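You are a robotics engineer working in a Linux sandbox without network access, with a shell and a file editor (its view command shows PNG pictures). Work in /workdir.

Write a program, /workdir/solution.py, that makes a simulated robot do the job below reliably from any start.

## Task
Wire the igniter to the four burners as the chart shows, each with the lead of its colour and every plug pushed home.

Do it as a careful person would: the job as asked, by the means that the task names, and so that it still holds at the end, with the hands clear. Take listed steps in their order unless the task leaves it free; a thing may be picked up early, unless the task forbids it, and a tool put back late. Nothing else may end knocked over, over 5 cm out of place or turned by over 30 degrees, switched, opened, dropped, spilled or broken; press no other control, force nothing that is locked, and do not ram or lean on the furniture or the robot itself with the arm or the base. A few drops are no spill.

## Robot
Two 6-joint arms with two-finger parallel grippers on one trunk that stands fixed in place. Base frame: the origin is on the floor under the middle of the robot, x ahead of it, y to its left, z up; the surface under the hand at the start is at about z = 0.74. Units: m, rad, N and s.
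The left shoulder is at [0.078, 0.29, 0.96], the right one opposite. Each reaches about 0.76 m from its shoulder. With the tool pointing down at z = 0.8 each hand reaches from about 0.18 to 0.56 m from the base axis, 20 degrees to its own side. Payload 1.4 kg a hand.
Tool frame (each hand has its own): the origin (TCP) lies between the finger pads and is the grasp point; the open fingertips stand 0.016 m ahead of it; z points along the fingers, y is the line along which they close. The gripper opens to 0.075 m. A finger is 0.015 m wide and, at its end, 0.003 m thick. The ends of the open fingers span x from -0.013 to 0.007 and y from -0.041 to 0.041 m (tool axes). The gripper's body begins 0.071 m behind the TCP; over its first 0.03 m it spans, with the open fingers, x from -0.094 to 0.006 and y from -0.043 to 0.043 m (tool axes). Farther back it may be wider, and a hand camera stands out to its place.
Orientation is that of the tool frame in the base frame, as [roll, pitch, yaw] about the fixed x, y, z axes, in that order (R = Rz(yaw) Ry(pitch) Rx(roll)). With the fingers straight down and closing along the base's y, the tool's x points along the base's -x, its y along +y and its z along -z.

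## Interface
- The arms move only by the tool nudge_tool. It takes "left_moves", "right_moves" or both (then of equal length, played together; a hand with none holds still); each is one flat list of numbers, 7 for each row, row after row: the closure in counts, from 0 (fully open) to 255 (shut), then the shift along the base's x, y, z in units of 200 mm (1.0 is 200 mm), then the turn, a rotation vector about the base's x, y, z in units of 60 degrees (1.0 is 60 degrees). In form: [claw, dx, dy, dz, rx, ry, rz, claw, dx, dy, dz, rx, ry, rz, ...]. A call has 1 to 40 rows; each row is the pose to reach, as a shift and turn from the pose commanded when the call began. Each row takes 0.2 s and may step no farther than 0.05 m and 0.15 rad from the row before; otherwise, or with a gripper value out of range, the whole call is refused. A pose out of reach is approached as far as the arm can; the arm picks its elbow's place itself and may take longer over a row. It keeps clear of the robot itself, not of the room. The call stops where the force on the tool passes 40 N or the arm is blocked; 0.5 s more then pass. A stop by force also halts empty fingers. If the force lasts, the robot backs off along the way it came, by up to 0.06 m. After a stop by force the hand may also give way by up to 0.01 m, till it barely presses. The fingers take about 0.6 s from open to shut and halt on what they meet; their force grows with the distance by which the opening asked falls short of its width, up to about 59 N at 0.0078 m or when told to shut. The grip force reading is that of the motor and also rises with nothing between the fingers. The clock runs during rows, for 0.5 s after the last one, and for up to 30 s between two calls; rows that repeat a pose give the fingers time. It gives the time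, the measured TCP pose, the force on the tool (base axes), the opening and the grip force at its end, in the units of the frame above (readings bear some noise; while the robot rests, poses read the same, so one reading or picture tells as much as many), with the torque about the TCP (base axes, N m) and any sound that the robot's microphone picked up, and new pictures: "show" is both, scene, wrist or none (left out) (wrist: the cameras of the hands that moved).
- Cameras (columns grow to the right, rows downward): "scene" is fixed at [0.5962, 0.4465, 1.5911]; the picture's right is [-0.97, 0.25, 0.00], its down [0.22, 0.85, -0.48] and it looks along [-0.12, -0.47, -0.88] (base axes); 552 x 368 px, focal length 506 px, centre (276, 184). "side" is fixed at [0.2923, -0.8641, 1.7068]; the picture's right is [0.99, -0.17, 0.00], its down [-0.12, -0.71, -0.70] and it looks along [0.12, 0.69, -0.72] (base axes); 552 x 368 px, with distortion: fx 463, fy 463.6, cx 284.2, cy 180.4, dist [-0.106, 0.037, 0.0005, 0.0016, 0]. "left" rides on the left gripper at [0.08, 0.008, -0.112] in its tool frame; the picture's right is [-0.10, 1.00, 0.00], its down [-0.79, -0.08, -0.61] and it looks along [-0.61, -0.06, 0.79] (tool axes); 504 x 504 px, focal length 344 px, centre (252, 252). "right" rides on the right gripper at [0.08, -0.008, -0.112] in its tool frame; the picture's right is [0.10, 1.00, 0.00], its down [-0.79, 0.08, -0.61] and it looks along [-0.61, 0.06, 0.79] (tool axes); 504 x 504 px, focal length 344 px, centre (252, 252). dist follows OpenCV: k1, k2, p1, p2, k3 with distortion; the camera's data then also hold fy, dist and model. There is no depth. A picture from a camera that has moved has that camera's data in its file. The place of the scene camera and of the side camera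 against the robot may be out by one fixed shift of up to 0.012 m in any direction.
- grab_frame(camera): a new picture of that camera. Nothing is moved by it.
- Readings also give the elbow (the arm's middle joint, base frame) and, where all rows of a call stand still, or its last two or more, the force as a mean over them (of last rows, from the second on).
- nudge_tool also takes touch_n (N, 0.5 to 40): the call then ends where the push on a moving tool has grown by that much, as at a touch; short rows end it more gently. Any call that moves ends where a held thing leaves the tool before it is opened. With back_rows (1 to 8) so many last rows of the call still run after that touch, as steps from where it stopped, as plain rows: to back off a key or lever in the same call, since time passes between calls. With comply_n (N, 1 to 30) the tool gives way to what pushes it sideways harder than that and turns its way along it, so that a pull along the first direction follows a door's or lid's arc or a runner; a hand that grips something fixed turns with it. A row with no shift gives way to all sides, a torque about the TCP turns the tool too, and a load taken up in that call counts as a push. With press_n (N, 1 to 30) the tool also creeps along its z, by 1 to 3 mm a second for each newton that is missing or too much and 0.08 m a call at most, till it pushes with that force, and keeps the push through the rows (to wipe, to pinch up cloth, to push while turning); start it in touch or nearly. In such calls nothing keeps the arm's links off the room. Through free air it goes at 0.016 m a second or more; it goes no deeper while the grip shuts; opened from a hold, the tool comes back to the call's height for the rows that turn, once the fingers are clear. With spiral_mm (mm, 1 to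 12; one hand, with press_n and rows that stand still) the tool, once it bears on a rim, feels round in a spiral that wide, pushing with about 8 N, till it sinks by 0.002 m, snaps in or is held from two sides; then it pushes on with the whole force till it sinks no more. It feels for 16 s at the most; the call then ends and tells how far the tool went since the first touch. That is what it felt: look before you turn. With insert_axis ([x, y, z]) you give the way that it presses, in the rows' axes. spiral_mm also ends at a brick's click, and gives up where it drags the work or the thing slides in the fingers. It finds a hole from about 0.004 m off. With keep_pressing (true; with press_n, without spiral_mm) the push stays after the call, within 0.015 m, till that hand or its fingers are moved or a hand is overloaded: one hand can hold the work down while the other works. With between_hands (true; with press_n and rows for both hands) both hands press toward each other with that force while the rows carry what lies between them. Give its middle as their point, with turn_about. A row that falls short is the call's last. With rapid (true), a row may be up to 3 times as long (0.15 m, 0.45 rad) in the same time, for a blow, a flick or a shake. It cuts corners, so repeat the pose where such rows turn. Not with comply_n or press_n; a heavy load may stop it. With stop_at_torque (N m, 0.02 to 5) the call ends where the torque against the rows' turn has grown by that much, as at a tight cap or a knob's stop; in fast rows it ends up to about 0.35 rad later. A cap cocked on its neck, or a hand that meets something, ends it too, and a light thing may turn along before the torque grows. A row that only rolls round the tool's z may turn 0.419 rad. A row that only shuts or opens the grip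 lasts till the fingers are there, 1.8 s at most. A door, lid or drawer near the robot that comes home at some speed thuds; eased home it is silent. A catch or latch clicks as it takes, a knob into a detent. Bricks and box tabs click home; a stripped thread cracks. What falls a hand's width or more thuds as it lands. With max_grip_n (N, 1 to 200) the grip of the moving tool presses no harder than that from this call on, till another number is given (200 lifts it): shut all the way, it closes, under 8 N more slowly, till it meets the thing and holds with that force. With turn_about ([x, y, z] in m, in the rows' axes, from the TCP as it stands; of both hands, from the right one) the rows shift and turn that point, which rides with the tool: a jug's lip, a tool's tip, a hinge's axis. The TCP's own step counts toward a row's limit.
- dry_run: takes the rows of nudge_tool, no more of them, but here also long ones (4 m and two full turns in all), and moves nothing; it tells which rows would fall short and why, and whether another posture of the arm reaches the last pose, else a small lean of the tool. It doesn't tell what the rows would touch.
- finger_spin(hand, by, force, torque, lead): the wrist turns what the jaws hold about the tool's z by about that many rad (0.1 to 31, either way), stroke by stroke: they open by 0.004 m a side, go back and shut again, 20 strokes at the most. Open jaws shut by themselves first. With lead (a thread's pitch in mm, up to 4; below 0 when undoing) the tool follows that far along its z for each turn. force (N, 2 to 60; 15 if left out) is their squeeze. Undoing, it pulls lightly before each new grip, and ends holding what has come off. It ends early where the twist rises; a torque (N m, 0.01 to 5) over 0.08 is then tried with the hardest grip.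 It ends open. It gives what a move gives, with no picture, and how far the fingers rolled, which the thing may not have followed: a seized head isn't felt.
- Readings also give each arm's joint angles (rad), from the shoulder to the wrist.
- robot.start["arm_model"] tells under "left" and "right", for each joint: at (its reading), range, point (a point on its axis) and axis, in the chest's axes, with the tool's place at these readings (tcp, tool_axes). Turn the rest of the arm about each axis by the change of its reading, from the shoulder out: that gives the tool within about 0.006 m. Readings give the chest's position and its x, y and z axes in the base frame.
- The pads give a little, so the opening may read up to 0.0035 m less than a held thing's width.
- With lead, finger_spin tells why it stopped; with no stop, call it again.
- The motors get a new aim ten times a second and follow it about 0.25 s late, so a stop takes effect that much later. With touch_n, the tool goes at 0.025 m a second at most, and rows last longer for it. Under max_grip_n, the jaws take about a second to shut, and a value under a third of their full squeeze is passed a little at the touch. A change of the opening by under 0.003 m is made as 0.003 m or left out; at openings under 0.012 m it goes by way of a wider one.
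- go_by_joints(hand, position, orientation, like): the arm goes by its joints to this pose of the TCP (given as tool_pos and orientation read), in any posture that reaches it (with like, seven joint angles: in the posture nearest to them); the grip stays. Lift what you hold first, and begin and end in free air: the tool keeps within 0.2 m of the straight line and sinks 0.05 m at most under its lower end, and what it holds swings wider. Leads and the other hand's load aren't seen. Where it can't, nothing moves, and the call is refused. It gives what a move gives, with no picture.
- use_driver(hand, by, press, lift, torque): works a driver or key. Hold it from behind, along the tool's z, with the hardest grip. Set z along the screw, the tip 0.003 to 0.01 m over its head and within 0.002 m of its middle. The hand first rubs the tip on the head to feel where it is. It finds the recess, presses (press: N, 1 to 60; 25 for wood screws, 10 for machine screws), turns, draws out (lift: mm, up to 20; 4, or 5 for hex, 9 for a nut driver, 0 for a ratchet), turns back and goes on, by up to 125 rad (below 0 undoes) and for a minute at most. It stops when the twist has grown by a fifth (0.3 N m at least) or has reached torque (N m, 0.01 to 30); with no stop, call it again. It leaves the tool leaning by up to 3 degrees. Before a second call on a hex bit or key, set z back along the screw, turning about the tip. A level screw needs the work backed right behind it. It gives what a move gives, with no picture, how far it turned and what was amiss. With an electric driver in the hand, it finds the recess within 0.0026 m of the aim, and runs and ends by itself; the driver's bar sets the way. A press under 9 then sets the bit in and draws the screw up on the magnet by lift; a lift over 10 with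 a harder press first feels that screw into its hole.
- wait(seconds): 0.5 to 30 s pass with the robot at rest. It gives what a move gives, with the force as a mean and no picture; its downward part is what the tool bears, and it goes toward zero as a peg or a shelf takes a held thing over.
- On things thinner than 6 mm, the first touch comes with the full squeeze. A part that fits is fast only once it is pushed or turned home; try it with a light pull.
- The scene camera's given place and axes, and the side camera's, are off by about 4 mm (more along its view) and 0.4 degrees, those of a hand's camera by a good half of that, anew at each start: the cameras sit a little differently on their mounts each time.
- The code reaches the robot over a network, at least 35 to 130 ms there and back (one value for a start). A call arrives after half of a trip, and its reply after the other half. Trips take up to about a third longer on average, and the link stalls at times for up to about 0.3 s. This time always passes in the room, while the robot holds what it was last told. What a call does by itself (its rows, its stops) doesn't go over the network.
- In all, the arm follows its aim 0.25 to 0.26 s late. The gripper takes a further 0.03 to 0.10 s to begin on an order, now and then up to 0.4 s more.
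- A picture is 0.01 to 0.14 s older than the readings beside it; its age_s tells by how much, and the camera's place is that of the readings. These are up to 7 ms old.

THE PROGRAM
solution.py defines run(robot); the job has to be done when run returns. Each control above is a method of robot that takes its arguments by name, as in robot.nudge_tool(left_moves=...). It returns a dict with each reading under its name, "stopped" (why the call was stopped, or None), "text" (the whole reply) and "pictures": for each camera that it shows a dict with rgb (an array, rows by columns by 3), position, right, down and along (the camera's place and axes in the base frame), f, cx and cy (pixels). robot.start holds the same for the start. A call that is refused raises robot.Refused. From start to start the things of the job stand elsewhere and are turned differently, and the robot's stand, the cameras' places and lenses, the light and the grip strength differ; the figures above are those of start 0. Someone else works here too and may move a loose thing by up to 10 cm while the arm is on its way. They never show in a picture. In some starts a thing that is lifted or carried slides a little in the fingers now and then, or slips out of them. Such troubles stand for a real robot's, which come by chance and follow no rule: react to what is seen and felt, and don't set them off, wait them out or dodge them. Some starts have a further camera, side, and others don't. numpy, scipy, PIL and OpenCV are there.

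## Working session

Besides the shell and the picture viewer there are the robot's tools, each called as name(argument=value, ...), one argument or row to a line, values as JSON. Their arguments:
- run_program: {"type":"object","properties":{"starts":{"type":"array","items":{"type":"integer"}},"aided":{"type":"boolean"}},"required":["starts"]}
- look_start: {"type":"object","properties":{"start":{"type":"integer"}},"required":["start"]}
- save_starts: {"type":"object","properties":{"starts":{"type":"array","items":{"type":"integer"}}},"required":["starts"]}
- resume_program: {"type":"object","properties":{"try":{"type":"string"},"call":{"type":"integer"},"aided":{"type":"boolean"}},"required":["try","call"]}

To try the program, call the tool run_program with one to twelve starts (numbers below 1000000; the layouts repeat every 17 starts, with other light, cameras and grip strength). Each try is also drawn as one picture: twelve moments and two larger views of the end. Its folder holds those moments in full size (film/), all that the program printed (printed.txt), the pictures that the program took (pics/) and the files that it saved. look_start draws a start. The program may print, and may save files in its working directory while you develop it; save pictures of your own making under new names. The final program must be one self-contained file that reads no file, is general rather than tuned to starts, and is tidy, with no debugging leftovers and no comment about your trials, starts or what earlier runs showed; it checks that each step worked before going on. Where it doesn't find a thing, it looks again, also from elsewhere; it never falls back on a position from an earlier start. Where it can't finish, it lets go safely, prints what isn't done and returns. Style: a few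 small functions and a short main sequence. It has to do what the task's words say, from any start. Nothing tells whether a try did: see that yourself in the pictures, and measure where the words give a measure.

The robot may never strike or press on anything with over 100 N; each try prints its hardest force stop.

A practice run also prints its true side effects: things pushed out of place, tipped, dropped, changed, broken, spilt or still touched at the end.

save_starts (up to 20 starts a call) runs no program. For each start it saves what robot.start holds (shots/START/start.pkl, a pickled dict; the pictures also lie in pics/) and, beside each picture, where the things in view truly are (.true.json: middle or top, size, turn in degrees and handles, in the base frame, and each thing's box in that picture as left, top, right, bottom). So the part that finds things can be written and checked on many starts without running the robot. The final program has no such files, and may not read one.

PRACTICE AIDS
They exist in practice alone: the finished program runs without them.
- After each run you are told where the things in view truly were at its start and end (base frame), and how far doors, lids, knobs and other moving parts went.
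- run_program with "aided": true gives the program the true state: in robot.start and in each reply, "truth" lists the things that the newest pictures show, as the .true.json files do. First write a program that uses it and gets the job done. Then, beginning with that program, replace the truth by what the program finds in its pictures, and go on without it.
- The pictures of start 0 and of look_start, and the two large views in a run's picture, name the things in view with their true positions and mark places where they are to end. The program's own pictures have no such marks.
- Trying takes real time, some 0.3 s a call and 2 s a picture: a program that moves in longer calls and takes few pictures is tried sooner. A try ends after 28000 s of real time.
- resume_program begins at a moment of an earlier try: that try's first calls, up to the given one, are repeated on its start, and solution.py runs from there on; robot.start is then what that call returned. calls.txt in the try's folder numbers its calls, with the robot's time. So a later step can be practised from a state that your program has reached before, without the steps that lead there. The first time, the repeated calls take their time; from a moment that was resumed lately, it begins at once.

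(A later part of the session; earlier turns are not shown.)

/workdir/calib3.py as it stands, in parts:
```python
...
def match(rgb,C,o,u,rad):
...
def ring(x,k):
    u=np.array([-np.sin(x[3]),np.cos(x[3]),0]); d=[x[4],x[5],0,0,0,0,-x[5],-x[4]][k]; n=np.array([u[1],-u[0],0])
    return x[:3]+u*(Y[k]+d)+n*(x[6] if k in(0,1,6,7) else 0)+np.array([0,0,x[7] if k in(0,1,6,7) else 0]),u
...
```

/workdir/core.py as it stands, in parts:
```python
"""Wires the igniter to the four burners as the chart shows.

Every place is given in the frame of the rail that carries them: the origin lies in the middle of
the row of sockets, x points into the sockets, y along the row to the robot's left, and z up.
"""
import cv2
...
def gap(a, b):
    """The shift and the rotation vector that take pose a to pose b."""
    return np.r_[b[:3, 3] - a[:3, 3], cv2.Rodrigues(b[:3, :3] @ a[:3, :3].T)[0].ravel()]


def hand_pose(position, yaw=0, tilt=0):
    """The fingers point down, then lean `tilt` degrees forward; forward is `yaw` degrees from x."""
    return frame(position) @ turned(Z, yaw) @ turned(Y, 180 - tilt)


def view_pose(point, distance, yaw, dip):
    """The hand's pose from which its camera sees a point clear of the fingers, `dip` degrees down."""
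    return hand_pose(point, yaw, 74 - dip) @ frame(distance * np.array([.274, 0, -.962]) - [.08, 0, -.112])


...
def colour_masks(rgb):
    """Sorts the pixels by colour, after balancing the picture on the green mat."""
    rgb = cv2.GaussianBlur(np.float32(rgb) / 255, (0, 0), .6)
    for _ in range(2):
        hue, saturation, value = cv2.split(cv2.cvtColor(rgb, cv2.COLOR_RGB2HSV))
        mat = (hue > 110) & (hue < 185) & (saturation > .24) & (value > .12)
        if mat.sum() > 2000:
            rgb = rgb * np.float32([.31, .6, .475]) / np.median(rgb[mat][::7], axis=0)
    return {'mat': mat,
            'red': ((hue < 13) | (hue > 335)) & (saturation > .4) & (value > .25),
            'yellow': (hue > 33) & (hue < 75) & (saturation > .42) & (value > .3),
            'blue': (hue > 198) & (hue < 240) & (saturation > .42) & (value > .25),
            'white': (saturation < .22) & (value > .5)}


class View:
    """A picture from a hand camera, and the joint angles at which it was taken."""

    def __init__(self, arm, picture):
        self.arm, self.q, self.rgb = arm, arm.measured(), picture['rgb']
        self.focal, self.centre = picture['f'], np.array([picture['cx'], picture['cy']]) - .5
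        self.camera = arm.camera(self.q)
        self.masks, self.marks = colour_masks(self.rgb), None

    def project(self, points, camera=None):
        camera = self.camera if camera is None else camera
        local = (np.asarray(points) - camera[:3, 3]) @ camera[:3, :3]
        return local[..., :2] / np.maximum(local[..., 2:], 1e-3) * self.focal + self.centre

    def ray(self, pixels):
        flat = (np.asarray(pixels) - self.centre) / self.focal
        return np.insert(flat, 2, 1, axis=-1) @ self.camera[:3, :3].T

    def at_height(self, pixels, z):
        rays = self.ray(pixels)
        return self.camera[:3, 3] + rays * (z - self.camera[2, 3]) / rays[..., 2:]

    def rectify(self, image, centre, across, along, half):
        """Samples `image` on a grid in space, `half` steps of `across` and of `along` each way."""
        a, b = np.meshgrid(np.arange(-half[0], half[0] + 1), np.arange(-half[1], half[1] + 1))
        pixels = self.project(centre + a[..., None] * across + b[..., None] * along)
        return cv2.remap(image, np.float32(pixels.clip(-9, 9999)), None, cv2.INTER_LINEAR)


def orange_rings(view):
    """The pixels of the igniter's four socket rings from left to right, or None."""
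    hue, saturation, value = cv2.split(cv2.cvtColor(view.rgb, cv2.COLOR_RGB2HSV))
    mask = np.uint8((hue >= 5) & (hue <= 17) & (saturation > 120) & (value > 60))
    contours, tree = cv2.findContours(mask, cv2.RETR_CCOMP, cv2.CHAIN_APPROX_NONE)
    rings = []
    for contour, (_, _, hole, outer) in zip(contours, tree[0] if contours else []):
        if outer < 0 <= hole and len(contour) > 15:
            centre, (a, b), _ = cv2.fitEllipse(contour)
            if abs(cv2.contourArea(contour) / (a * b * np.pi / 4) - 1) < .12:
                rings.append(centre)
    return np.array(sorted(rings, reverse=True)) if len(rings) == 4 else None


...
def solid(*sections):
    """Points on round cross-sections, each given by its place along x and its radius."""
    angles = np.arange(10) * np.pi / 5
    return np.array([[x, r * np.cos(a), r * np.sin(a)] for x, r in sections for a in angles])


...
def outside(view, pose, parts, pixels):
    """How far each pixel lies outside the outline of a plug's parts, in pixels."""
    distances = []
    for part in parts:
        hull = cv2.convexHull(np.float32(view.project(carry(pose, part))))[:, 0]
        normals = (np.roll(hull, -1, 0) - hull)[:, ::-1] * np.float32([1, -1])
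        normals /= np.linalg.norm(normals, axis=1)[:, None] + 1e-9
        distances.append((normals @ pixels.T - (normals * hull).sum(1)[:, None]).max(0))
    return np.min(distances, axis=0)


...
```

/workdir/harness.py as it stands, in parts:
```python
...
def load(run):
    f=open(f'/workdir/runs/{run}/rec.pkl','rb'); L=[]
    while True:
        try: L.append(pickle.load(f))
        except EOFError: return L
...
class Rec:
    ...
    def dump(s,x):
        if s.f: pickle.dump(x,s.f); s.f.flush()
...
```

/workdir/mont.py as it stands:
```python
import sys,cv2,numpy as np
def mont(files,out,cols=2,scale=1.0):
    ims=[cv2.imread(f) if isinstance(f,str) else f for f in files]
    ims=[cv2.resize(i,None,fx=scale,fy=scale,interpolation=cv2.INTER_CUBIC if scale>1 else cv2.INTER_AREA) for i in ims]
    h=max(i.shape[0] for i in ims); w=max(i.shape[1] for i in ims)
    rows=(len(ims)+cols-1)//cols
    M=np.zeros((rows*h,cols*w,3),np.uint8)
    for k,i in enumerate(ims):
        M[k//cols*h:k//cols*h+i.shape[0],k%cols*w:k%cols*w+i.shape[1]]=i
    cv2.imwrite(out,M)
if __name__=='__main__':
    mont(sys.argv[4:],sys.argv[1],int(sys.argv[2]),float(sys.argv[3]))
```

View /workdir/v/a.png

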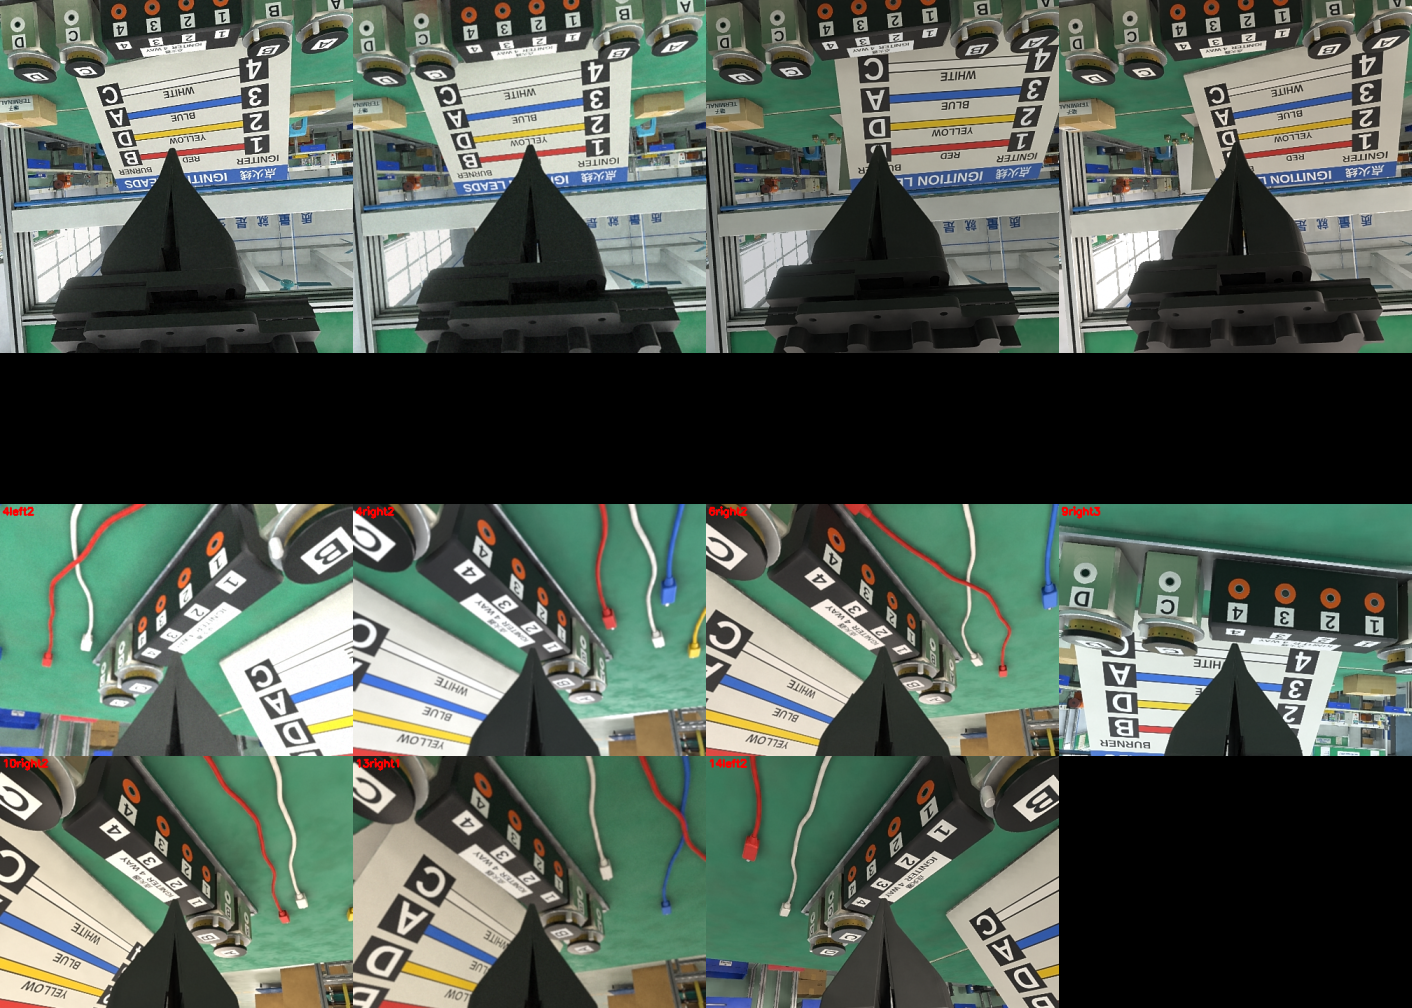

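```bash
cd /workdir && cp core.py old/core_017.py && cat > part1.py <<'E'
"""Wires the igniter to the four burners as the chart shows.

Every place is given in the frame of the rail that carries them: the origin lies in the middle of
the row of sockets, x points into the sockets, y along the row to the robot's left, and z up.
"""
from collections import namedtuple
from itertools import combinations, product

import cv2
import numpy as np
from scipy.optimize import least_squares, linear_sum_assignment

X, Y, Z = np.eye(3)
COLOURS = ('red', 'yellow', 'blue', 'white')
SOCKETS = np.outer([.186, .118, .06, .02, -.02, -.06, -.118, -.186], Y)
IGNITER = [2, 3, 4, 5]
TABLE = -.036
LYING = TABLE + .0065
# The rail's plate, the igniter and the two pairs of burners, each by two opposite corners.
RAIL = [np.array(box) for box in ([[-.006, -.233, TABLE], [.07, .233, TABLE + .006]],
                                  [[0, -.081, TABLE], [.055, .081, .034]],
                                  [[-.003, .092, TABLE], [.055, .212, .062]],
                                  [[-.003, -.212, TABLE], [.055, -.092, .062]])]
PLUGGED = np.array([[-.045, -.008, -.008], [0, .008, .008]])


class Setback(Exception):
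    """A step didn't work out."""


# Geometry

def frame(position=(0, 0, 0), turn=(0, 0, 0)):
    pose = np.eye(4)
    pose[:3, :3] = cv2.Rodrigues(np.array(turn, float))[0]
    pose[:3, 3] = position
    return pose


def turned(axis, degrees):
    return frame(turn=axis * np.radians(degrees))


def carry(pose, points):
    return np.asarray(points) @ pose[:3, :3].T + pose[:3, 3]


def gap(a, b):
    """The shift and the rotation vector that take pose a to pose b."""
    return np.r_[b[:3, 3] - a[:3, 3], cv2.Rodrigues(b[:3, :3] @ a[:3, :3].T)[0].ravel()]


def distance(a, b):
    return np.linalg.norm(a[:3, 3] - b[:3, 3])


def hand_pose(position, yaw=0, tilt=0):
    """The fingers point down, then lean `tilt` degrees forward; forward is `yaw` degrees from x."""
    return frame(position) @ turned(Z, yaw) @ turned(Y, 180 - tilt)


def view_pose(point, reach, yaw, dip):
    """The hand's pose from which its camera sees a point clear of the fingers, `dip` degrees down."""
    return hand_pose(point, yaw, 74 - dip) @ frame(reach * np.array([.274, 0, -.962]) - [.08, 0, -.112])


# Pictures

def colour_masks(rgb):
    """Sorts the pixels by colour, after balancing the picture on the green mat."""
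    rgb = cv2.GaussianBlur(np.float32(rgb) / 255, (0, 0), .6)
    for _ in range(2):
        hue, saturation, value = cv2.split(cv2.cvtColor(rgb, cv2.COLOR_RGB2HSV))
        mat = (hue > 110) & (hue < 185) & (saturation > .24) & (value > .12)
        if mat.sum() > 2000:
            rgb = rgb * np.float32([.31, .6, .475]) / np.median(rgb[mat][::7], axis=0)
    return {'mat': mat,
            'dark': value < .4,
            'red': ((hue < 13) | (hue > 335)) & (saturation > .4) & (value > .25),
            'orange': (hue > 8) & (hue < 36) & (saturation > .45) & (value > .25),
            'yellow': (hue > 33) & (hue < 75) & (saturation > .42) & (value > .3),
            'blue': (hue > 198) & (hue < 240) & (saturation > .42) & (value > .25),
            'white': (saturation < .22) & (value > .5)}


class View:
    """A picture from a hand camera, and the joint angles at which it was taken."""

    def __init__(self, arm, picture):
        self.q, self.rgb = arm.measured(), picture['rgb']
        self.focal, self.centre = picture['f'], np.array([picture['cx'], picture['cy']]) - .5
        self.camera = arm.pose(self.q) @ arm.mount
        self.masks = colour_masks(self.rgb)

    def project(self, points, camera=None):
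        camera = self.camera if camera is None else camera
        local = (np.asarray(points) - camera[:3, 3]) @ camera[:3, :3]
        return local[..., :2] / np.maximum(local[..., 2:], 1e-3) * self.focal + self.centre

    def shows(self, point, border=15):
        return (np.abs(self.project(point) - self.centre) < self.centre - border).all()

    def rectify(self, image, centre, across, down, half):
        """Samples `image` on a grid in space, `half` steps of `across` and of `down` each way."""
        a, b = np.meshgrid(np.arange(-half[0], half[0] + 1), np.arange(-half[1], half[1] + 1))
        pixels = self.project(centre + a[..., None] * across + b[..., None] * down)
        return cv2.remap(np.float32(image), np.float32(pixels.clip(-9, 9999)), None, cv2.INTER_LINEAR)


def blobs(mask, smallest, largest):
    """The mask's connected parts within a range of areas, each as a mask."""
    count, labels, stats, _ = cv2.connectedComponentsWithStats(np.uint8(mask))
    return [np.uint8(labels == i) for i in range(1, count) if smallest <= stats[i, cv2.CC_STAT_AREA] <= largest]


def on_black(view, mask, smallest, largest):
    """The outlines of the mask's parts that have a dark ground all round."""
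    outlines = []
    for blob in blobs(mask, smallest, largest):
        hull = cv2.convexHull(cv2.findNonZero(blob))
        filled = cv2.fillConvexPoly(blob.copy(), hull, 1)
        border = cv2.dilate(filled, None, iterations=2) > cv2.dilate(filled, None)
        if view.masks['dark'][border].mean() > .8:
            outlines.append(hull[:, 0])
    return outlines


def middle(outline):
    return (outline.min(0) + outline.max(0)) / 2


def orange_rings(view):
    """The pixels of the igniter's four socket rings from left to right, or None."""
    rings = sorted((middle(outline) for outline in on_black(view, view.masks['orange'], 30, 2000)), key=lambda p: -p[0])
    for row in map(np.array, combinations(rings, 4)):
        steps = np.diff(row, axis=0)
        if np.linalg.norm(np.diff(steps, axis=0), axis=1).max() < .35 * np.linalg.norm(steps[1]):
            return row
    return None


def match_rings(view, reach=.005, step=.0004):
    """The pixels of the empty sockets that are in sight near their expected places, by socket."""
    radius = np.hypot(*np.mgrid[-29:30, -29:30]) * step
    template = cv2.GaussianBlur(np.float32((radius < .0092) - 1.3 * (radius < .003)), (0, 0), 1.2)
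    margin, rings = int(reach / step), {}
    for index, socket in enumerate(SOCKETS):
        patch = view.rectify(view.rgb[..., 0], socket, Y * step, Z * step, [29 + margin] * 2)
        score = cv2.matchTemplate(patch, template, cv2.TM_CCOEFF_NORMED)
        _, best, _, (i, j) = cv2.minMaxLoc(score)
        if view.shows(socket) and best > .8 and 0 < min(i, j) and max(i, j) < 2 * margin:
            di, dj = ((a - c) / (a + c - 2 * b) / 2 for a, b, c in (score[j, i - 1:i + 2], score[j - 1:j + 2, i]))
            rings[index] = view.project(socket + step * np.array([0, i + di - margin, j + dj - margin]))
    return rings


def fingertip(views, guess, reach=24):
    """The pixel of a fingertip: the top of what stays dark from picture to picture."""
    corner = guess.astype(int) - reach
    dark = np.all([view.masks['dark'][corner[1]:, corner[0]:][:2 * reach, :2 * reach] for view in views], axis=0)
    rows, columns = np.nonzero(max(blobs(dark, 1, dark.size), key=np.sum))
    return corner + [columns[rows < rows.min() + 3].mean(), rows.min() - .5]


# The chart

def glyph(patch):
    """The bright character in the middle of a patch, cut out and brought to one size and contrast."""
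    bright = cv2.threshold(np.uint8(patch), 0, 1, cv2.THRESH_OTSU)[1]
    inner = np.pad(np.ones(np.array(patch.shape) // 2), [(n // 4, n - n // 2 - n // 4) for n in patch.shape])
    x, y, width, height = cv2.boundingRect(max(blobs(bright, 1, bright.size), key=lambda blob: (blob * inner).sum()))
    shape = cv2.GaussianBlur(cv2.resize(patch[y:y + height, x:x + width], (20, 24)), (0, 0), 1.2).ravel()
    return (shape - shape.mean()) / np.linalg.norm(shape - shape.mean())


def socket_labels(sightings):
    """The character over each socket."""
    labels = []
    for index, socket in enumerate(SOCKETS):
        patches = [view.rectify(view.rgb[..., 1], socket + Z * .0215, -Y * .0003, -Z * .0003, (24, 24))
                   for view, rings in sightings if index in rings]
        labels.append(glyph(255 - np.median(patches, axis=0)))
    return np.array(labels)


def read_chart(view, labels):
    """The colour that each socket is to get, or None where the chart can't be read in this picture."""
    outlines = on_black(view, ~view.masks['dark'], 25, 900)
    pairs = [np.array(sorted(pair, key=lambda p: -p[0])) for pair in combinations(map(middle, outlines), 2)]
    pairs = [pair for pair in pairs if pair[0, 0] - pair[1, 0] > 70]

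    def stripe(pair, colour):
        pixels = np.linspace(*pair, 60)[10:-10].round().astype(int)
        return view.masks[colour][pixels[:, 1], pixels[:, 0]].mean()

    rows = np.array([max(pairs, key=lambda pair: stripe(pair, colour)) for colour in COLOURS]) if pairs else []
    if not pairs or min(map(stripe, rows, COLOURS)) < .85:
        return None
    order = np.argsort(np.argsort(-rows[:, 0, 1]))
    grid = np.float32([[[0, 52 * place], [350, 52 * place]] for place in order]).reshape(8, 2) + 40
    warp = cv2.findHomography(rows.reshape(8, 2), grid)[0]
    chart = cv2.warpPerspective(np.float32(view.rgb[..., 1]), warp, (430, 236))
    likeness = np.array([glyph(cv2.getRectSubPix(chart, (41, 41), tuple(place))) for place in grid]) @ labels.T
    sockets = linear_sum_assignment(likeness, maximize=True)[1]
    read_chart.dev = chart, likeness, sockets  # dev
    if likeness[range(8), sockets].min() < .6 or (np.isin(sockets, IGNITER).reshape(4, 2).sum(1) != 1).any():
        return None
    return {int(socket): COLOURS[i // 2] for i, socket in enumerate(sockets)}


# Plugs: a plug's frame lies in the middle of its body, with x along the pin.

def solid(*sections):
    """Points on round cross-sections, each given by its place along x and its radius."""
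    angles = np.arange(10) * np.pi / 5
    return np.array([[x, r * np.cos(a), r * np.sin(a)] for x, r in sections for a in angles])


Plug = namedtuple('Plug', 'colour pose share')
BODY = np.array([(np.array([.013, .0065, .0065]) - .0009 * (np.arange(3) != i)) * sign
                 for i in range(3) for sign in product((-1, 1), repeat=3)])
SLEEVE, PIN = solid((-.013, .0042), (-.023, .0027)), solid((.013, .002), (.023, .002))


def outside(view, pose, parts, pixels):
    """How far each pixel lies outside the outline of a plug's parts, in pixels."""
    distances = []
    for part in parts:
        hull = cv2.convexHull(np.float32(view.project(carry(pose, part))))[:, 0]
        normals = (np.roll(hull, -1, 0) - hull)[:, ::-1] * np.float32([1, -1])
        normals /= np.linalg.norm(normals, axis=1)[:, None] + 1e-9
        distances.append((normals @ pixels.T - (normals * hull).sum(1)[:, None]).max(0))
    return np.min(distances, axis=0)


def edge_points(view, colour, pose, reach=.006):
    """Where the colour ends within `reach` of a plug, to a fraction of a pixel."""
    corners = view.project(carry(pose, np.r_[BODY, SLEEVE, PIN]))
    margin = reach * view.focal / distance(pose, view.camera)
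    mask = np.uint8(view.masks[colour])
    rim = np.argwhere(mask > cv2.erode(mask, None))[:, ::-1]
    rim = rim[((rim > corners.min(0) - margin) & (rim < corners.max(0) + margin)).all(1)]
    if not len(rim):
        return np.zeros((0, 2))
    rise = np.dstack(np.gradient(cv2.GaussianBlur(np.float32(mask), (0, 0), 1.2))[::-1])[rim[:, 1], rim[:, 0]]
    outward = -rise / (np.linalg.norm(rise, axis=1)[:, None] + 1e-9)
    steps = np.arange(-2.25, 3.3, .5)
    across = np.float32(rim[:, None] + steps[:, None] * outward[:, None])
    profiles = cv2.remap(np.float32(view.rgb), across, None, cv2.INTER_LINEAR)
    weights = np.linalg.norm(np.diff(profiles, axis=1), axis=2) ** 3 + 1e-9
    return rim + (weights @ (steps[1:] - .25) / weights.sum(1))[:, None] * outward


def fit_plug(views, colour, guess, spread):
    """Fits a plug's outline to the pictures, and tells what share of that outline they show.

    `spread` tells how far off each of the guess's six coordinates may be."""
    edges = [edge_points(view, colour, guess) for view in views]
    spread, x = np.array(spread), np.zeros(6)
    steps = np.repeat([1e-4, 5e-3], 3) / spread

    def pose(x):
        return guess @ frame(*np.split(x * spread, 2))

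    def misses(x, parts=(BODY, SLEEVE)):
        return np.concatenate([outside(view, pose(x), parts, points) for view, points in zip(views, edges)])

    for tolerance in (6, 5, 4, 3, 2, 1.5, 1, 1, .7, .7, .7, .7):
        miss = misses(x)
        slopes = np.transpose([(misses(x + step * unit) - miss) / step for step, unit in zip(steps, np.eye(6))])
        weighted = slopes.T / (1 + (miss / tolerance) ** 2) ** 2 / (2 * tolerance) ** 2
        x = x - np.linalg.solve(weighted @ slopes + np.eye(6), weighted @ miss + x)
    outlines = [cv2.convexHull(np.float32(view.project(carry(pose(x), BODY)))) for view in views]
    return Plug(colour, pose(x), (np.abs(misses(x, [BODY])) < 1).sum() / sum(cv2.arcLength(o, True) for o in outlines))


def plug_template(yaw, step):
    """A plug with its cable as seen from above, with a border that counts against a match."""
    down, across = np.mgrid[-22:23, -22:23] * step
    x, y = np.tensordot(turned(Z, -yaw)[:2, :2], [across, down], 1)
    plug = (abs(x) < .013) & (abs(y) < .0065) | (x < 0) & (x > -.031) & (abs(y) < .0025)
    border = (abs(x) < .031) & (abs(y) < .014) & ~plug & ~((x > 0) & (x < .023) & (abs(y) < .003))
    return np.float32(plug / plug.sum() - .8 * border / border.sum())


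def find_plugs(view, colour, boxes, step=.0015):
    """The plugs of a colour that a picture shows on the mat, outside of these boxes."""
    centre, half, eye = np.array([-.14, 0, LYING]), np.array([150, 370]), view.camera[:3, 3]
    plan = view.rectify(view.masks[colour], centre, X * step, Y * step, half)
    for box in boxes:
        rays = np.array(list(product(*box.T))) - eye
        hidden = (eye + rays * (LYING - eye[2]) / rays[:, 2:] - centre)[:, :2] / step + half
        cv2.fillConvexPoly(plan, cv2.convexHull(np.int32(hidden.round())), 0)
    scores = np.array([cv2.filter2D(plan, -1, plug_template(yaw, step)) for yaw in range(0, 360, 15)])
    plugs = []
    while scores.max() > .52 and len(plugs) < 5:
        turn, row, column = np.unravel_index(scores.argmax(), scores.shape)
        find_plugs.dev.append(scores.max())  # dev
        scores[:, max(row - 12, 0):row + 13, max(column - 12, 0):column + 13] = 0
        guess = frame(centre + step * np.r_[[column, row] - half, 0]) @ turned(Z, 15 * turn)
        plugs.append(fit_plug([view], colour, guess, [.005, .005, 1e-4, 1e-3, 1e-3, .3]))
    return [plug for plug in plugs if plug.share > .0]


find_plugs.dev = []  # dev
E
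cat > part2.py <<'E'


# Arms

class Arm:
    """One arm, moved by its joint angles through a model that is fitted to what its camera sees."""

    JOINTS = [0, 1, 3, 4, 5, 6]
    STIFFNESS = np.array([80, 80, 80, 9.5, 10, 10])
    STICTION = np.array([4, 10, -16, 12, 3, 5]) * 1e-3
    PARKED = np.array([-.3, -.1, 1.8, 1.35, 1.57, -.3])
    # The model's unknowns: the rail's place and turn, the joints' offsets, their sag under the
    # hand's weight, and the hand's shift and turn.
    USUAL = np.r_[.5, 0, .776, 0, np.zeros(6), .04, 0, 0, np.zeros(6)]
    SPREAD = np.r_[.3, .3, .01, .2, [.035] * 6, .03, .03, .05, [.001] * 3, [.004] * 3]

    def __init__(self, robot, side):
        self.robot, self.side, self.reply = robot, side, robot.start
        self.outward = 1 if side == 'left' else -1
        model, picture = robot.start['arm_model'][side], robot.start['pictures'][side]
        chest = frame(robot.start['chest position'])
        chest[:3, :3] = np.transpose(robot.start['chest axes'])
        self.zero, self.limits, points, axes = (np.array(model[key])[self.JOINTS] for key in ('at', 'range', 'point', 'axis'))
        self.points = carry(chest, points)
        self.axes = axes / np.linalg.norm(axes, axis=1)[:, None] @ chest[:3, :3].T
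        self.tool = chest @ frame(model['tcp'], cv2.Rodrigues(np.transpose(model['tool_axes']))[0])
        camera_axes = np.transpose([picture[key] for key in ('right', 'down', 'along')])
        self.mount = np.linalg.inv(self.reading()) @ frame(picture['position'], cv2.Rodrigues(camera_axes)[0])
        self.model, self.sightings = self.USUAL.copy(), {}
        self.command, self.claw = self.measured(), 0

    def reading(self):
        roll, pitch, yaw = self.reply[self.side + '_orientation']
        return frame(self.reply[self.side + '_tool_pos'], Z * yaw) @ frame(turn=Y * pitch) @ frame(turn=X * roll)

    def width(self):
        return self.reply[self.side + '_gripper_width']

    def chain(self, q):
        """The tool's pose as the robot reckons it, in the base frame, and its Jacobian."""
        pose, axes, points = np.eye(4), [], []
        for axis, point, angle in zip(self.axes, self.points, q - self.zero):
            axes.append(pose[:3, :3] @ axis)
            points.append(pose[:3, :3] @ point + pose[:3, 3])
            step = frame(turn=axis * angle)
            step[:3, 3] = point - step[:3, :3] @ point
            pose = pose @ step
        pose = pose @ self.tool
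        return pose, np.vstack([np.cross(axes, pose[:3, 3] - points).T, np.transpose(axes)])

    def torques(self, q, force, point):
        """The joint torques for a force (base axes) at a point of the tool."""
        pose, jacobian = self.chain(q)
        return np.r_[force, np.cross(pose[:3, :3] @ point, force)] @ jacobian

    def pose(self, q=None, model=None):
        """The tool's true pose in the rail's frame."""
        q, model = self.measured() if q is None else q, self.model if model is None else model
        sag = self.torques(q, -Z, (-.044, 0, -.11)) * np.r_[0, model[10:13], 0, 0]
        rail = frame(model[:3], Z * model[3])
        return np.linalg.inv(rail) @ self.chain(q + model[4:10] + sag)[0] @ frame(model[13:16], model[16:])

    def solve(self, error, q):
        """Newton's method on the joints; None where the error doesn't vanish."""
        weights = np.array([1, 1, 1, .2, .2, .2])
        for _ in range(20):
            rest, jacobian = error(q) * weights, self.chain(q)[1] * weights[:, None]
            if np.linalg.norm(rest) < 3e-5:
                return q
            step = np.linalg.solve(jacobian.T @ jacobian + 1e-5 * np.eye(6), jacobian.T @ rest)
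            q = q + step * min(1, .5 / np.abs(step).max())
        return None

    def measured(self):
        """The joint angles, from the tool's pose, which is read more finely than they are."""
        rough, reading = np.array(self.reply[self.side + '_joint angles'])[self.JOINTS], self.reading()
        q = self.solve(lambda q: gap(self.chain(q)[0], reading), rough)
        return rough if q is None else q

    def angles(self, pose, near=(.3, .6, 1.4, .9, 1.57, 0), margin=.02):
        """The joint angles for a true pose, or None where it is out of reach."""
        q = self.solve(lambda q: gap(self.pose(q), pose), np.array(near))
        return q if q is not None and (np.abs(q - self.limits.mean(1)) < np.ptp(self.limits, axis=1) / 2 - margin).all() else None

    def reaches(self, *poses):
        return all(self.angles(pose, margin=.06) is not None for pose in poses)

    def play(self, path, claw=None, **options):
        """Runs through a list of joint angles; tells whether it got to the end."""
        self.claw = self.claw if claw is None else claw
        for first in range(0, len(path), 40):
            part, origin = path[first:first + 40], self.chain(self.command)[0]
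            rows = [np.r_[self.claw, gap(origin, self.chain(q)[0]) / np.repeat([.2, np.pi / 3], 3)] for q in part]
            self.reply = self.robot.nudge_tool(**{self.side + '_moves': np.ravel(rows).tolist()}, **options)
            self.command = self.measured() if self.reply['stopped'] else part[-1]
            if self.reply['stopped']:
                return False
        return True

    def line(self, start, end, step=.035):
        """Evenly spaced joint angles from start to end."""
        move = gap(self.chain(start)[0], self.chain(end)[0])
        rows = max(np.linalg.norm(move[:3]) / step, np.linalg.norm(move[3:]) / .11, np.abs(end - start).max() / .11)
        return list(np.linspace(start, end, int(rows) + 2)[1:])

    def straight(self, start, end, step):
        """Joint angles from start to end that keep the tool on a straight line where it can be."""
        guide, path = self.line(start, end, .07)[1::2], [start]
        places = np.linspace(self.pose(start)[:3, 3], self.pose(end)[:3, 3], len(self.line(start, end, .07)) + 1)[2::2]
        for q, place in zip(guide, places):
            pose = self.pose(q)
            pose[:3, 3] = place
            straight = self.angles(pose, q)
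            path += self.line(path[-1], q if straight is None else straight, step)
        return path[1:] + self.line(path[-1], end, step)

    def dither(self, q, rows):
        """A dying shake about q, which frees the joints from their friction."""
        return [q + self.STICTION * 2 * (1 - i / rows) * (-1) ** i for i in range(rows + 1)]

    def go(self, *poses, claw=None, step=.035, settle=0):
        """Goes through these poses; `settle` rows of dither bring the tool exactly to the last."""
        path = [self.command]
        for pose in poses:
            q = self.angles(pose, path[-1])
            q = self.angles(pose) if q is None else q
            if q is None:
                raise Setback('a pose is out of reach')
            path += self.straight(path[-1], q, step)
        if not self.play(path[1:] + (self.dither(q, settle) if settle else []), claw):
            raise Setback(self.reply['stopped'])

    def grip(self, claw):
        self.play([self.command] * 4, claw)

    def park(self):
        if not np.array_equal(self.command, self.PARKED):
            self.play(self.straight(self.command, self.PARKED, .04))

    def look(self):
        self.play([self.command], show='wrist')
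        return View(self, self.reply['pictures'][self.side])

    def find_mount(self, views):
        """Corrects the camera's place on the hand by where it sees the open fingertips."""
        tips = [[.006, side * (self.width() / 2 + .0018), .016] for side in (-1, 1)]
        pixels = [fingertip(views, guess) for guess in views[0].project(tips, self.mount)]
        fit = least_squares(lambda shift: (views[0].project(tips, frame(shift) @ self.mount) - pixels).ravel(), np.zeros(3))
        self.mount = frame(fit.x) @ self.mount
        log(self.side, 'mount', fit.x * 1e3, fit.fun.round(1))  # dev

    def calibrate(self, view, rings):
        """Adds a picture's sockets to those seen so far, and fits the model to all of them."""
        if not rings:
            return
        self.sightings[view] = rings

        def residuals(x):
            model = self.USUAL + x * self.SPREAD
            misses = [view.project(SOCKETS[list(rings)], self.pose(view.q, model) @ self.mount) - list(rings.values())
                      for view, rings in self.sightings.items()]
            return np.r_[np.ravel(np.concatenate(misses)) / .6, x]

        before = np.abs(view.project(SOCKETS[list(rings)]) - list(rings.values())).max()  # dev
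        fit = least_squares(residuals, (self.model - self.USUAL) / self.SPREAD, x_scale='jac', ftol=1e-3, max_nfev=15)
        self.model = self.USUAL + fit.x * self.SPREAD
        for view in self.sightings:
            view.camera = self.pose(view.q) @ self.mount
        log(f'  calibrate {list(rings)} before {before:.1f} rms {np.sqrt(np.mean(fit.fun[:-19] ** 2)) * .6:.2f}')  # dev
E
cat part1.py part2.py > core.py
cat > dbg.py <<'E'
import cv2,numpy as np,core,pickle,builtins,os
from mont import mont
if not hasattr(builtins,'log'): builtins.log=lambda *a:None
np.set_printoptions(suppress=True, linewidth=220, precision=4)
def draw(view,pose,im=None,scale=1,col=(255,0,255)):
    im=cv2.resize(view.rgb[...,::-1],None,fx=scale,fy=scale,interpolation=cv2.INTER_CUBIC) if im is None else im
    for part in (core.BODY,core.SLEEVE,core.PIN):
        h=cv2.convexHull(np.float32(view.project(core.carry(pose,part))))
        cv2.polylines(im,[np.int32(((h+.5)*scale-.5)*16)],True,col,1,cv2.LINE_AA,4)
    return im
def crop(view,pose,half=50,scale=4,extra=(),text=''):
    im=draw(view,pose,None,scale)
    for p in extra: cv2.circle(im,tuple(np.int32(((view.project(p).clip(-999,999)+.5)*scale-.5)*16)),40,(0,255,255),1,cv2.LINE_AA,4)
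    c=(view.project(pose[:3,3])*scale).astype(int); h=half*scale
    im=cv2.copyMakeBorder(im,h,h,h,h,cv2.BORDER_CONSTANT); c=c.clip(0,504*scale)
    return cv2.putText(im[c[1]:c[1]+2*h,c[0]:c[0]+2*h].copy(),text,(2,12),0,.42,(0,255,255),1)
def desc(p):
    a=p[:3,0]; return f"({p[0,3]*1e3:.1f},{p[1,3]*1e3:.1f},{p[2,3]*1e3:.1f}|y{np.degrees(np.arctan2(a[1],a[0])):.0f} p{np.degrees(np.arcsin(a[2])):.0f} r{np.degrees(np.arcsin(p[2,1])):.0f})"
def cached(n):
    st,d=pickle.load(open(f'/workdir/cache/{n}.pkl','rb'))
    class Rb: start=st
    arms=[]; f=f'/workdir/cache/m{n}.pkl'; M=pickle.load(open(f,'rb')) if os.path.exists(f) else {}
    for side in('left','right'):
        a=core.Arm(Rb,side); a.all=[]
        if side in M: a.model,a.mount=M[side]
        else: a.find_mount([core.View(a,st['pictures'][side])]); a.model[:13]=d[side]['model'][:13]
        for q,rgb,marks in d[side]['views']:
            a.measured=lambda q=q:q
            v=core.View(a,{**st['pictures'][side],'rgb':rgb}); a.all.append(v)
            if marks is not None and len(marks[0]): a.sightings[v]={int(np.abs(core.SOCKETS[:,1]-p[1]).argmin()):x for p,x in zip(*marks)}
        del a.measured
        if side not in M:
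            v=list(a.sightings)[-1]; a.calibrate(v,a.sightings[v]); M[side]=a.model,a.mount; pickle.dump(M,open(f,'wb'))
            for v in a.all: v.camera=a.pose(v.q)@a.mount
        arms.append(a)
    return arms
E
cat > t1.py <<'E'
import builtins; builtins.log=print
from dbg import *
from core import *
for n in range(17):
    for a in cached(n):
        for i,v in enumerate(a.all[:-2]):
            o=orange_rings(v)
            if o is None or np.abs(o-v.project(SOCKETS[2:6])).max()>2: print('   RINGS',n,a.side,i,None if o is None else np.abs(o-v.project(SOCKETS[2:6])).max())
E
time python t1.py | cut -c1-100 | paste - - | cut -c1-170
```

```text
left mount [-0.2548  2.776   3.9348] [-0.  -0.1  0.   0.1]	  calibrate [0, 1, 2, 3, 4, 5] before 4.3 rms 0.42
right mount [-4.2972  1.4851  0.2277] [ 0.  -0.1 -0.   0.1]	  calibrate [2, 3, 4, 5, 6, 7] before 3.4 rms 0.30
left mount [-3.3548  2.371   0.2616] [-0.  -0.5  0.   0.5]	  calibrate [0, 1, 2, 3, 4, 5] before 11.4 rms 0.32
right mount [ 1.5947 -1.6533  0.4595] [-0.  0.  0. -0.]	  calibrate [2, 3, 4, 5, 6, 7] before 9.2 rms 0.28
   RINGS 1 left 0 None	   RINGS 1 right 0 None
left mount [0.2759 2.6032 0.2765] [-0.1 -0.6  0.   0.6]	  calibrate [0, 1, 2, 3, 4, 5] before 6.5 rms 0.33
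right mount [-0.3579  0.6621  0.1662] [-0.1  0.7  0.1 -0.7]	  calibrate [2, 3, 4, 5, 6, 7] before 1.6 rms 0.14
left mount [ 1.3587 -1.1524  0.2024] [ 0.   0.3 -0.  -0.3]	  calibrate [0, 1, 2, 3, 4, 5] before 6.9 rms 0.26
right mount [ 0.7783  2.1109 -0.1523] [ 0. -0. -0.  0.]	  calibrate [2, 3, 4, 5, 6, 7] before 5.9 rms 0.32
   RINGS 3 left 0 None	   RINGS 3 right 0 None
left mount [ 1.2341 -0.6558 -1.0332] [ 0.   0.3 -0.  -0.3]	  calibrate [0, 1, 2, 3, 4, 5] before 9.8 rms 0.32
right mount [-0.4408 -2.4453  1.6403] [-0.   0.1  0.  -0.1]	  calibrate [2, 3, 4, 5, 6, 7] before 4.7 rms 0.36
   RINGS 4 left 0 None	   RINGS 4 left 2 None
   RINGS 4 right 0 None	left mount [-0.97   -2.3658  1.062 ] [ 0.  0. -0. -0.]
  calibrate [0, 1, 2, 3, 4, 5] before 7.9 rms 0.33	right mount [-1.6012  2.2449 -1.5418] [-0.   0.5  0.  -0.6]
  calibrate [2, 3, 4, 5, 6, 7] before 2.9 rms 0.39	left mount [ 0.3626  0.3324 -0.579 ] [-0.  -0.1  0.   0.1]
  calibrate [0, 1, 2, 3, 4, 5] before 7.4 rms 0.33	right mount [-10.0293  -2.7619  10.4079] [ 0.4 -4.1 -0.4  4.3]
  calibrate [2, 3, 4, 5, 6, 7] before 22.7 rms 0.63	   RINGS 6 right 4 2.639228108498969
left mount [-0.6945  2.7834  2.177 ] [ 0.   0.1 -0.  -0.1]	  calibrate [0, 1, 2, 3, 4, 5] before 5.2 rms 0.19
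right mount [  3.9503   1.8283 -11.0444] [-0.1  1.2  0.1 -1.2]	  calibrate [2, 3, 4, 5, 6, 7] before 8.3 rms 0.37
   RINGS 7 right 0 None	left mount [ 0.6991 -3.7959 -2.5736] [-0.  -0.1  0.   0.1]
  calibrate [0, 1, 2, 3, 4, 5] before 10.4 rms 0.34	right mount [-0.1166  1.994   0.4268] [ 0.  -0.3 -0.   0.3]
  calibrate [2, 3, 4, 5, 6, 7] before 7.7 rms 0.47	   RINGS 8 right 0 None
left mount [-1.7211 -3.8547  0.6344] [-0.  -0.4  0.   0.4]	  calibrate [0, 1, 2, 3, 4, 5] before 8.5 rms 0.25
right mount [-3.4731  0.1597  0.1358] [ 0. -0. -0.  0.]	  calibrate [2, 3, 4, 5, 6, 7] before 11.7 rms 0.33
   RINGS 9 left 0 None	   RINGS 9 right 0 None
left mount [-1.7598 -5.1828 -0.3382] [ 0.   0.4 -0.  -0.4]	  calibrate [0, 1, 2, 3, 4, 5] before 11.0 rms 0.30
right mount [0.1384 0.4117 0.2049] [-0.   0.4  0.  -0.5]	  calibrate [2, 3, 4, 5, 6, 7] before 10.8 rms 0.34
   RINGS 10 left 0 None	   RINGS 10 right 0 None
left mount [  6.674    1.6129 -12.4006] [ 0.   0.5 -0.  -0.5]	  calibrate [0, 1, 2, 3, 4, 5] before 15.1 rms 0.27
right mount [ 4.5399 -0.5054 -2.6102] [ 0.  -0.2 -0.   0.2]	  calibrate [2, 3, 4, 5, 6, 7] before 7.3 rms 0.25
   RINGS 11 left 0 None	left mount [-0.7613 -1.4411  2.0185] [-0. -0.  0.  0.]
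  calibrate [0, 1, 2, 3, 4, 5] before 9.1 rms 0.38	right mount [ 2.239  -1.2909  0.7527] [ 0.  -0.2 -0.   0.2]
  calibrate [2, 3, 4, 5, 6, 7] before 9.9 rms 0.43	left mount [ 1.4481  1.998  -1.0215] [-0. -0.  0.  0.]
  calibrate [0, 1, 2, 3, 4, 5] before 3.6 rms 0.50	right mount [-0.8503 -0.0871  3.1935] [-0.   0.2  0.  -0.2]
  calibrate [2, 3, 4, 5, 6, 7] before 10.3 rms 0.41	left mount [ 0.6673 -0.3496 -1.7516] [-0.  -0.2  0.   0.2]
  calibrate [0, 1, 2, 3, 4, 5] before 12.0 rms 0.39	right mount [-3.2978  0.3251  1.1901] [ 0.1 -0.7 -0.1  0.7]
  calibrate [2, 3, 4, 5, 6, 7] before 6.5 rms 0.35	left mount [-1.7046  0.7754 -0.2399] [-0. -0.  0.  0.]
  calibrate [0, 1, 2, 3, 4, 5] before 8.0 rms 0.17	right mount [-4.8511  1.5994  3.1304] [ 0.  -0.2 -0.   0.2]
  calibrate [2, 3, 4, 5, 6, 7] before 8.0 rms 0.31	   RINGS 15 right 0 None
left mount [-1.7173 -0.2217  2.0448] [ 0.   0.1 -0.  -0.1]	  calibrate [0, 1, 2, 3, 4, 5] before 13.9 rms 0.38
right mount [ 1.881   2.1925 -1.4937] [-0.1  0.6  0.1 -0.6]	  calibrate [2, 3, 4, 5, 6, 7] before 9.9 rms 0.25
   RINGS 16 right 0 None	
real	0m33.366s
user	0m30.417s
sys	0m3.343s
```

```bash
cd /workdir && python - <<'E'
s=open('part1.py').read()
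s=s.replace("if view.masks['dark'][border].mean() > .8:","if view.masks['dark'][border].mean() > .6:")
open('part1.py','w').write(s)
E
cat part1.py part2.py > core.py
cat > t1.py <<'E'
from dbg import *
from core import *
import time
ims=[]
for n in range(17):
    for a in cached(n):
        for i,v in enumerate(a.all[:-2]):
            o=orange_rings(v)
            if o is None or np.abs(o-v.project(SOCKETS[2:6])).max()>2: print('   RINGS',n,a.side,i,None if o is None else np.abs(o-v.project(SOCKETS[2:6])).max())
    L,R=cached(n)
    labels=socket_labels([*L.sightings.items(),*R.sightings.items()])
    for a in (L,R):
        read_chart.dev=None
        w=read_chart(a.all[-2],labels); s=''
        if read_chart.dev:
            c,l,k=read_chart.dev; m=l.copy(); m[range(8),k]=0; s=f'min {l[range(8),k].min():.2f} margin {(l[range(8),k]-m.max(1)).min():.2f}'
            if n%3==0: ims.append(cv2.cvtColor(np.uint8(c),cv2.COLOR_GRAY2BGR))
        print(n,a.side[0],w and ''.join(w[i][0] for i in range(8)),s,end=' | ')
    print()
    if n%3==0: ims.append(cv2.cvtColor(cv2.resize(np.uint8((np.hstack([l.reshape(24,20) for l in labels])*1300+128).clip(0,255)),None,fx=2.5,fy=2.5),cv2.COLOR_GRAY2BGR))
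mont(ims,'v/a.png',5,.6)
E
time python t1.py
```

```text
0 l None min -0.08 margin -0.20 | 0 r None  | 
1 l None  | 1 r None  | 
2 l None  | 2 r None  | 
3 l None  | 3 r None  | 
4 l None  | 4 r None  | 
5 l None  | 5 r None  | 
   RINGS 6 right 4 2.639228108498969
6 l None min 0.17 margin -0.19 | 6 r None  | 
7 l None  | 7 r None  | 
8 l None  | 8 r None  | 
9 l None  | 9 r None  | 
10 l None  | 10 r None  | 
11 l None  | 11 r None min -0.01 margin -0.15 | 
12 l None  | 12 r None min -0.02 margin -0.21 | 
13 l None min -0.06 margin -0.41 | 13 r None  | 
14 l None  | 14 r None  | 
15 l None  | 15 r None  | 
16 l None min 0.02 margin -0.20 | 16 r None  | 
real	0m22.932s
user	0m21.997s
sys	0m3.912s
```

```bash
cd /workdir && cat > t2.py <<'E'
from dbg import *
from core import *
ims=[]
for n in (0,1,5,14):
    v=cached(n)[0].all[-2]
    im=v.rgb[...,::-1].copy(); im[v.masks['dark']]=(80,0,80); im=cv2.resize(im[:270,60:420],None,fx=2,fy=2,interpolation=cv2.INTER_NEAREST)
    for o in on_black(v, ~v.masks['dark'], 25, 900): cv2.circle(im,tuple(np.int32((middle(o)-[60,0])*2)),3,(0,0,255),-1)
    ims.append(im)
mont(ims,'v/b.png',2); mont(['v/b.png','v/a.png'],'v/b.png',1,.85)
im=cv2.imread('v/b.png'); cv2.imwrite('v/b.png',im[:1300])
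E
python t2.py
```

```text
(no output)
```

View /workdir/v/b.png

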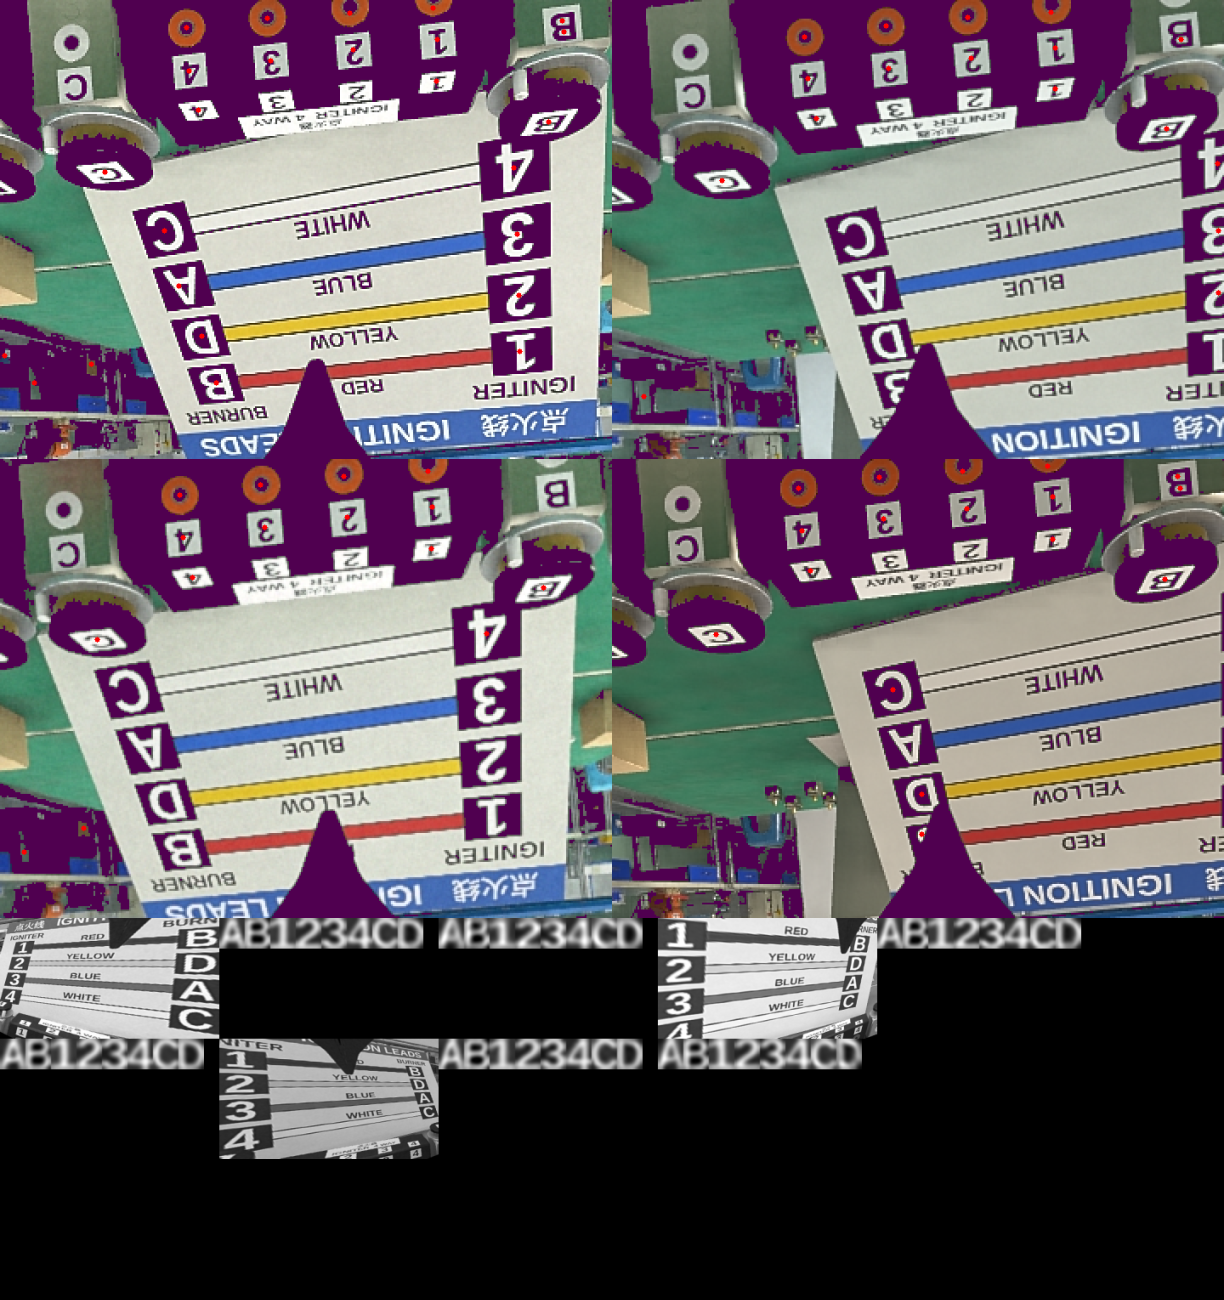

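```bash
cd /workdir && python - <<'E'
s=open('part1.py').read()
a=s.index("def on_black"); b=s.index("def match_rings")
s=s[:a]+'''def middle(blob):
    x, y, width, height = cv2.boundingRect(blob)
    return np.array([x + (width - 1) / 2, y + (height - 1) / 2])


def corners(box):
    return np.array(list(product(*box.T)))


def orange_rings(view):
    """The pixels of the igniter's four socket rings from left to right, or None."""
    rings = [middle(blob) for blob in blobs(view.masks['orange'], 30, 2000)
             if view.masks['dark'][cv2.dilate(blob, None, iterations=2) > cv2.dilate(blob, None)].mean() > .6]
    for row in map(np.array, combinations(sorted(rings, key=lambda ring: -ring[0]), 4)):
        steps = np.diff(row, axis=0)
        if np.linalg.norm(np.diff(steps, axis=0), axis=1).max() < .35 * np.linalg.norm(steps[1]):
            return row
    return None


'''+s[b:]
a=s.index("def read_chart"); b=s.index("    warp = cv2.findHomography")
s=s[:a]+'''def chart_rows(view):
    """For each colour, the pixels of the two characters that its stripe joins; None if one is missing."""
    bright = np.uint8(view.masks['bright'])
    for box in RAIL:
        cv2.fillConvexPoly(bright, cv2.convexHull(np.int32(view.project(corners(box)))), 1)
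    marks = [middle(blob) for blob in blobs(bright, 30, 900) if 8 < max(cv2.boundingRect(blob)[2:]) < 45]
    pairs = [np.array(pair) for pair in permutations(marks, 2) if pair[0][0] - pair[1][0] > 70]
    rows = []
    for colour in COLOURS:
        shares = [view.masks[colour][tuple(np.linspace(*pair, 60)[10:-10].round().astype(int).T[::-1])].mean() for pair in pairs]
        if max(shares, default=0) < .8:
            return None
        rows.append(pairs[np.argmax(shares)])
        pairs = [pair for pair in pairs if np.linalg.norm(pair - rows[-1], axis=1).min() > 10]
    return np.array(rows)


def read_chart(view, labels):
    """The colour that each socket is to get, or None where the chart can't be read in this picture."""
    rows = chart_rows(view)
    if rows is None:
        return None
    order = np.argsort(np.argsort(-rows[:, 0, 1]))
    grid = np.float32([[[0, 52 * place], [350, 52 * place]] for place in order]).reshape(8, 2) + 40
'''+s[b:]
s=s.replace("import combinations, product","import combinations, permutations, product")
s=s.replace("""            'dark': value < .4,
""","""            'dark': value < .4,
            'bright': (value > .65) & (saturation < .3),
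""")
s=s.replace("rays = np.array(list(product(*box.T))) - eye","rays = corners(box) - eye")
s=s.replace("""    corners = view.project(carry(pose, np.r_[BODY, SLEEVE, PIN]))""","""    outline = view.project(carry(pose, np.r_[BODY, SLEEVE, PIN]))""").replace("(rim > corners.min(0) - margin) & (rim < corners.max(0) + margin)","(rim > outline.min(0) - margin) & (rim < outline.max(0) + margin)")
open('part1.py','w').write(s)
E
cat part1.py part2.py > core.py; python t1.py
```

```text
0 l None min -0.08 margin -0.33 | Traceback (most recent call last):
  File "/workdir/t1.py", line 14, in <module>
    w=read_chart(a.all[-2],labels); s=''
  File "/workdir/core.py", line 207, in read_chart
    likeness = np.array([glyph(cv2.getRectSubPix(chart, (41, 41), tuple(place))) for place in grid]) @ labels.T
                         ~~~~~^^^^^^^^^^^^^^^^^^^^^^^^^^^^^^^^^^^^^^^^^^^^^^^^^^
  File "/workdir/core.py", line 166, in glyph
    x, y, width, height = cv2.boundingRect(max(blobs(bright, 1, bright.size), key=lambda blob: (blob * inner).sum()))
                                           ~~~^^^^^^^^^^^^^^^^^^^^^^^^^^^^^^^^^^^^^^^^^^^^^^^^^^^^^^^^^^^^^^^^^^^^^^
ValueError: max() iterable argument is empty
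```

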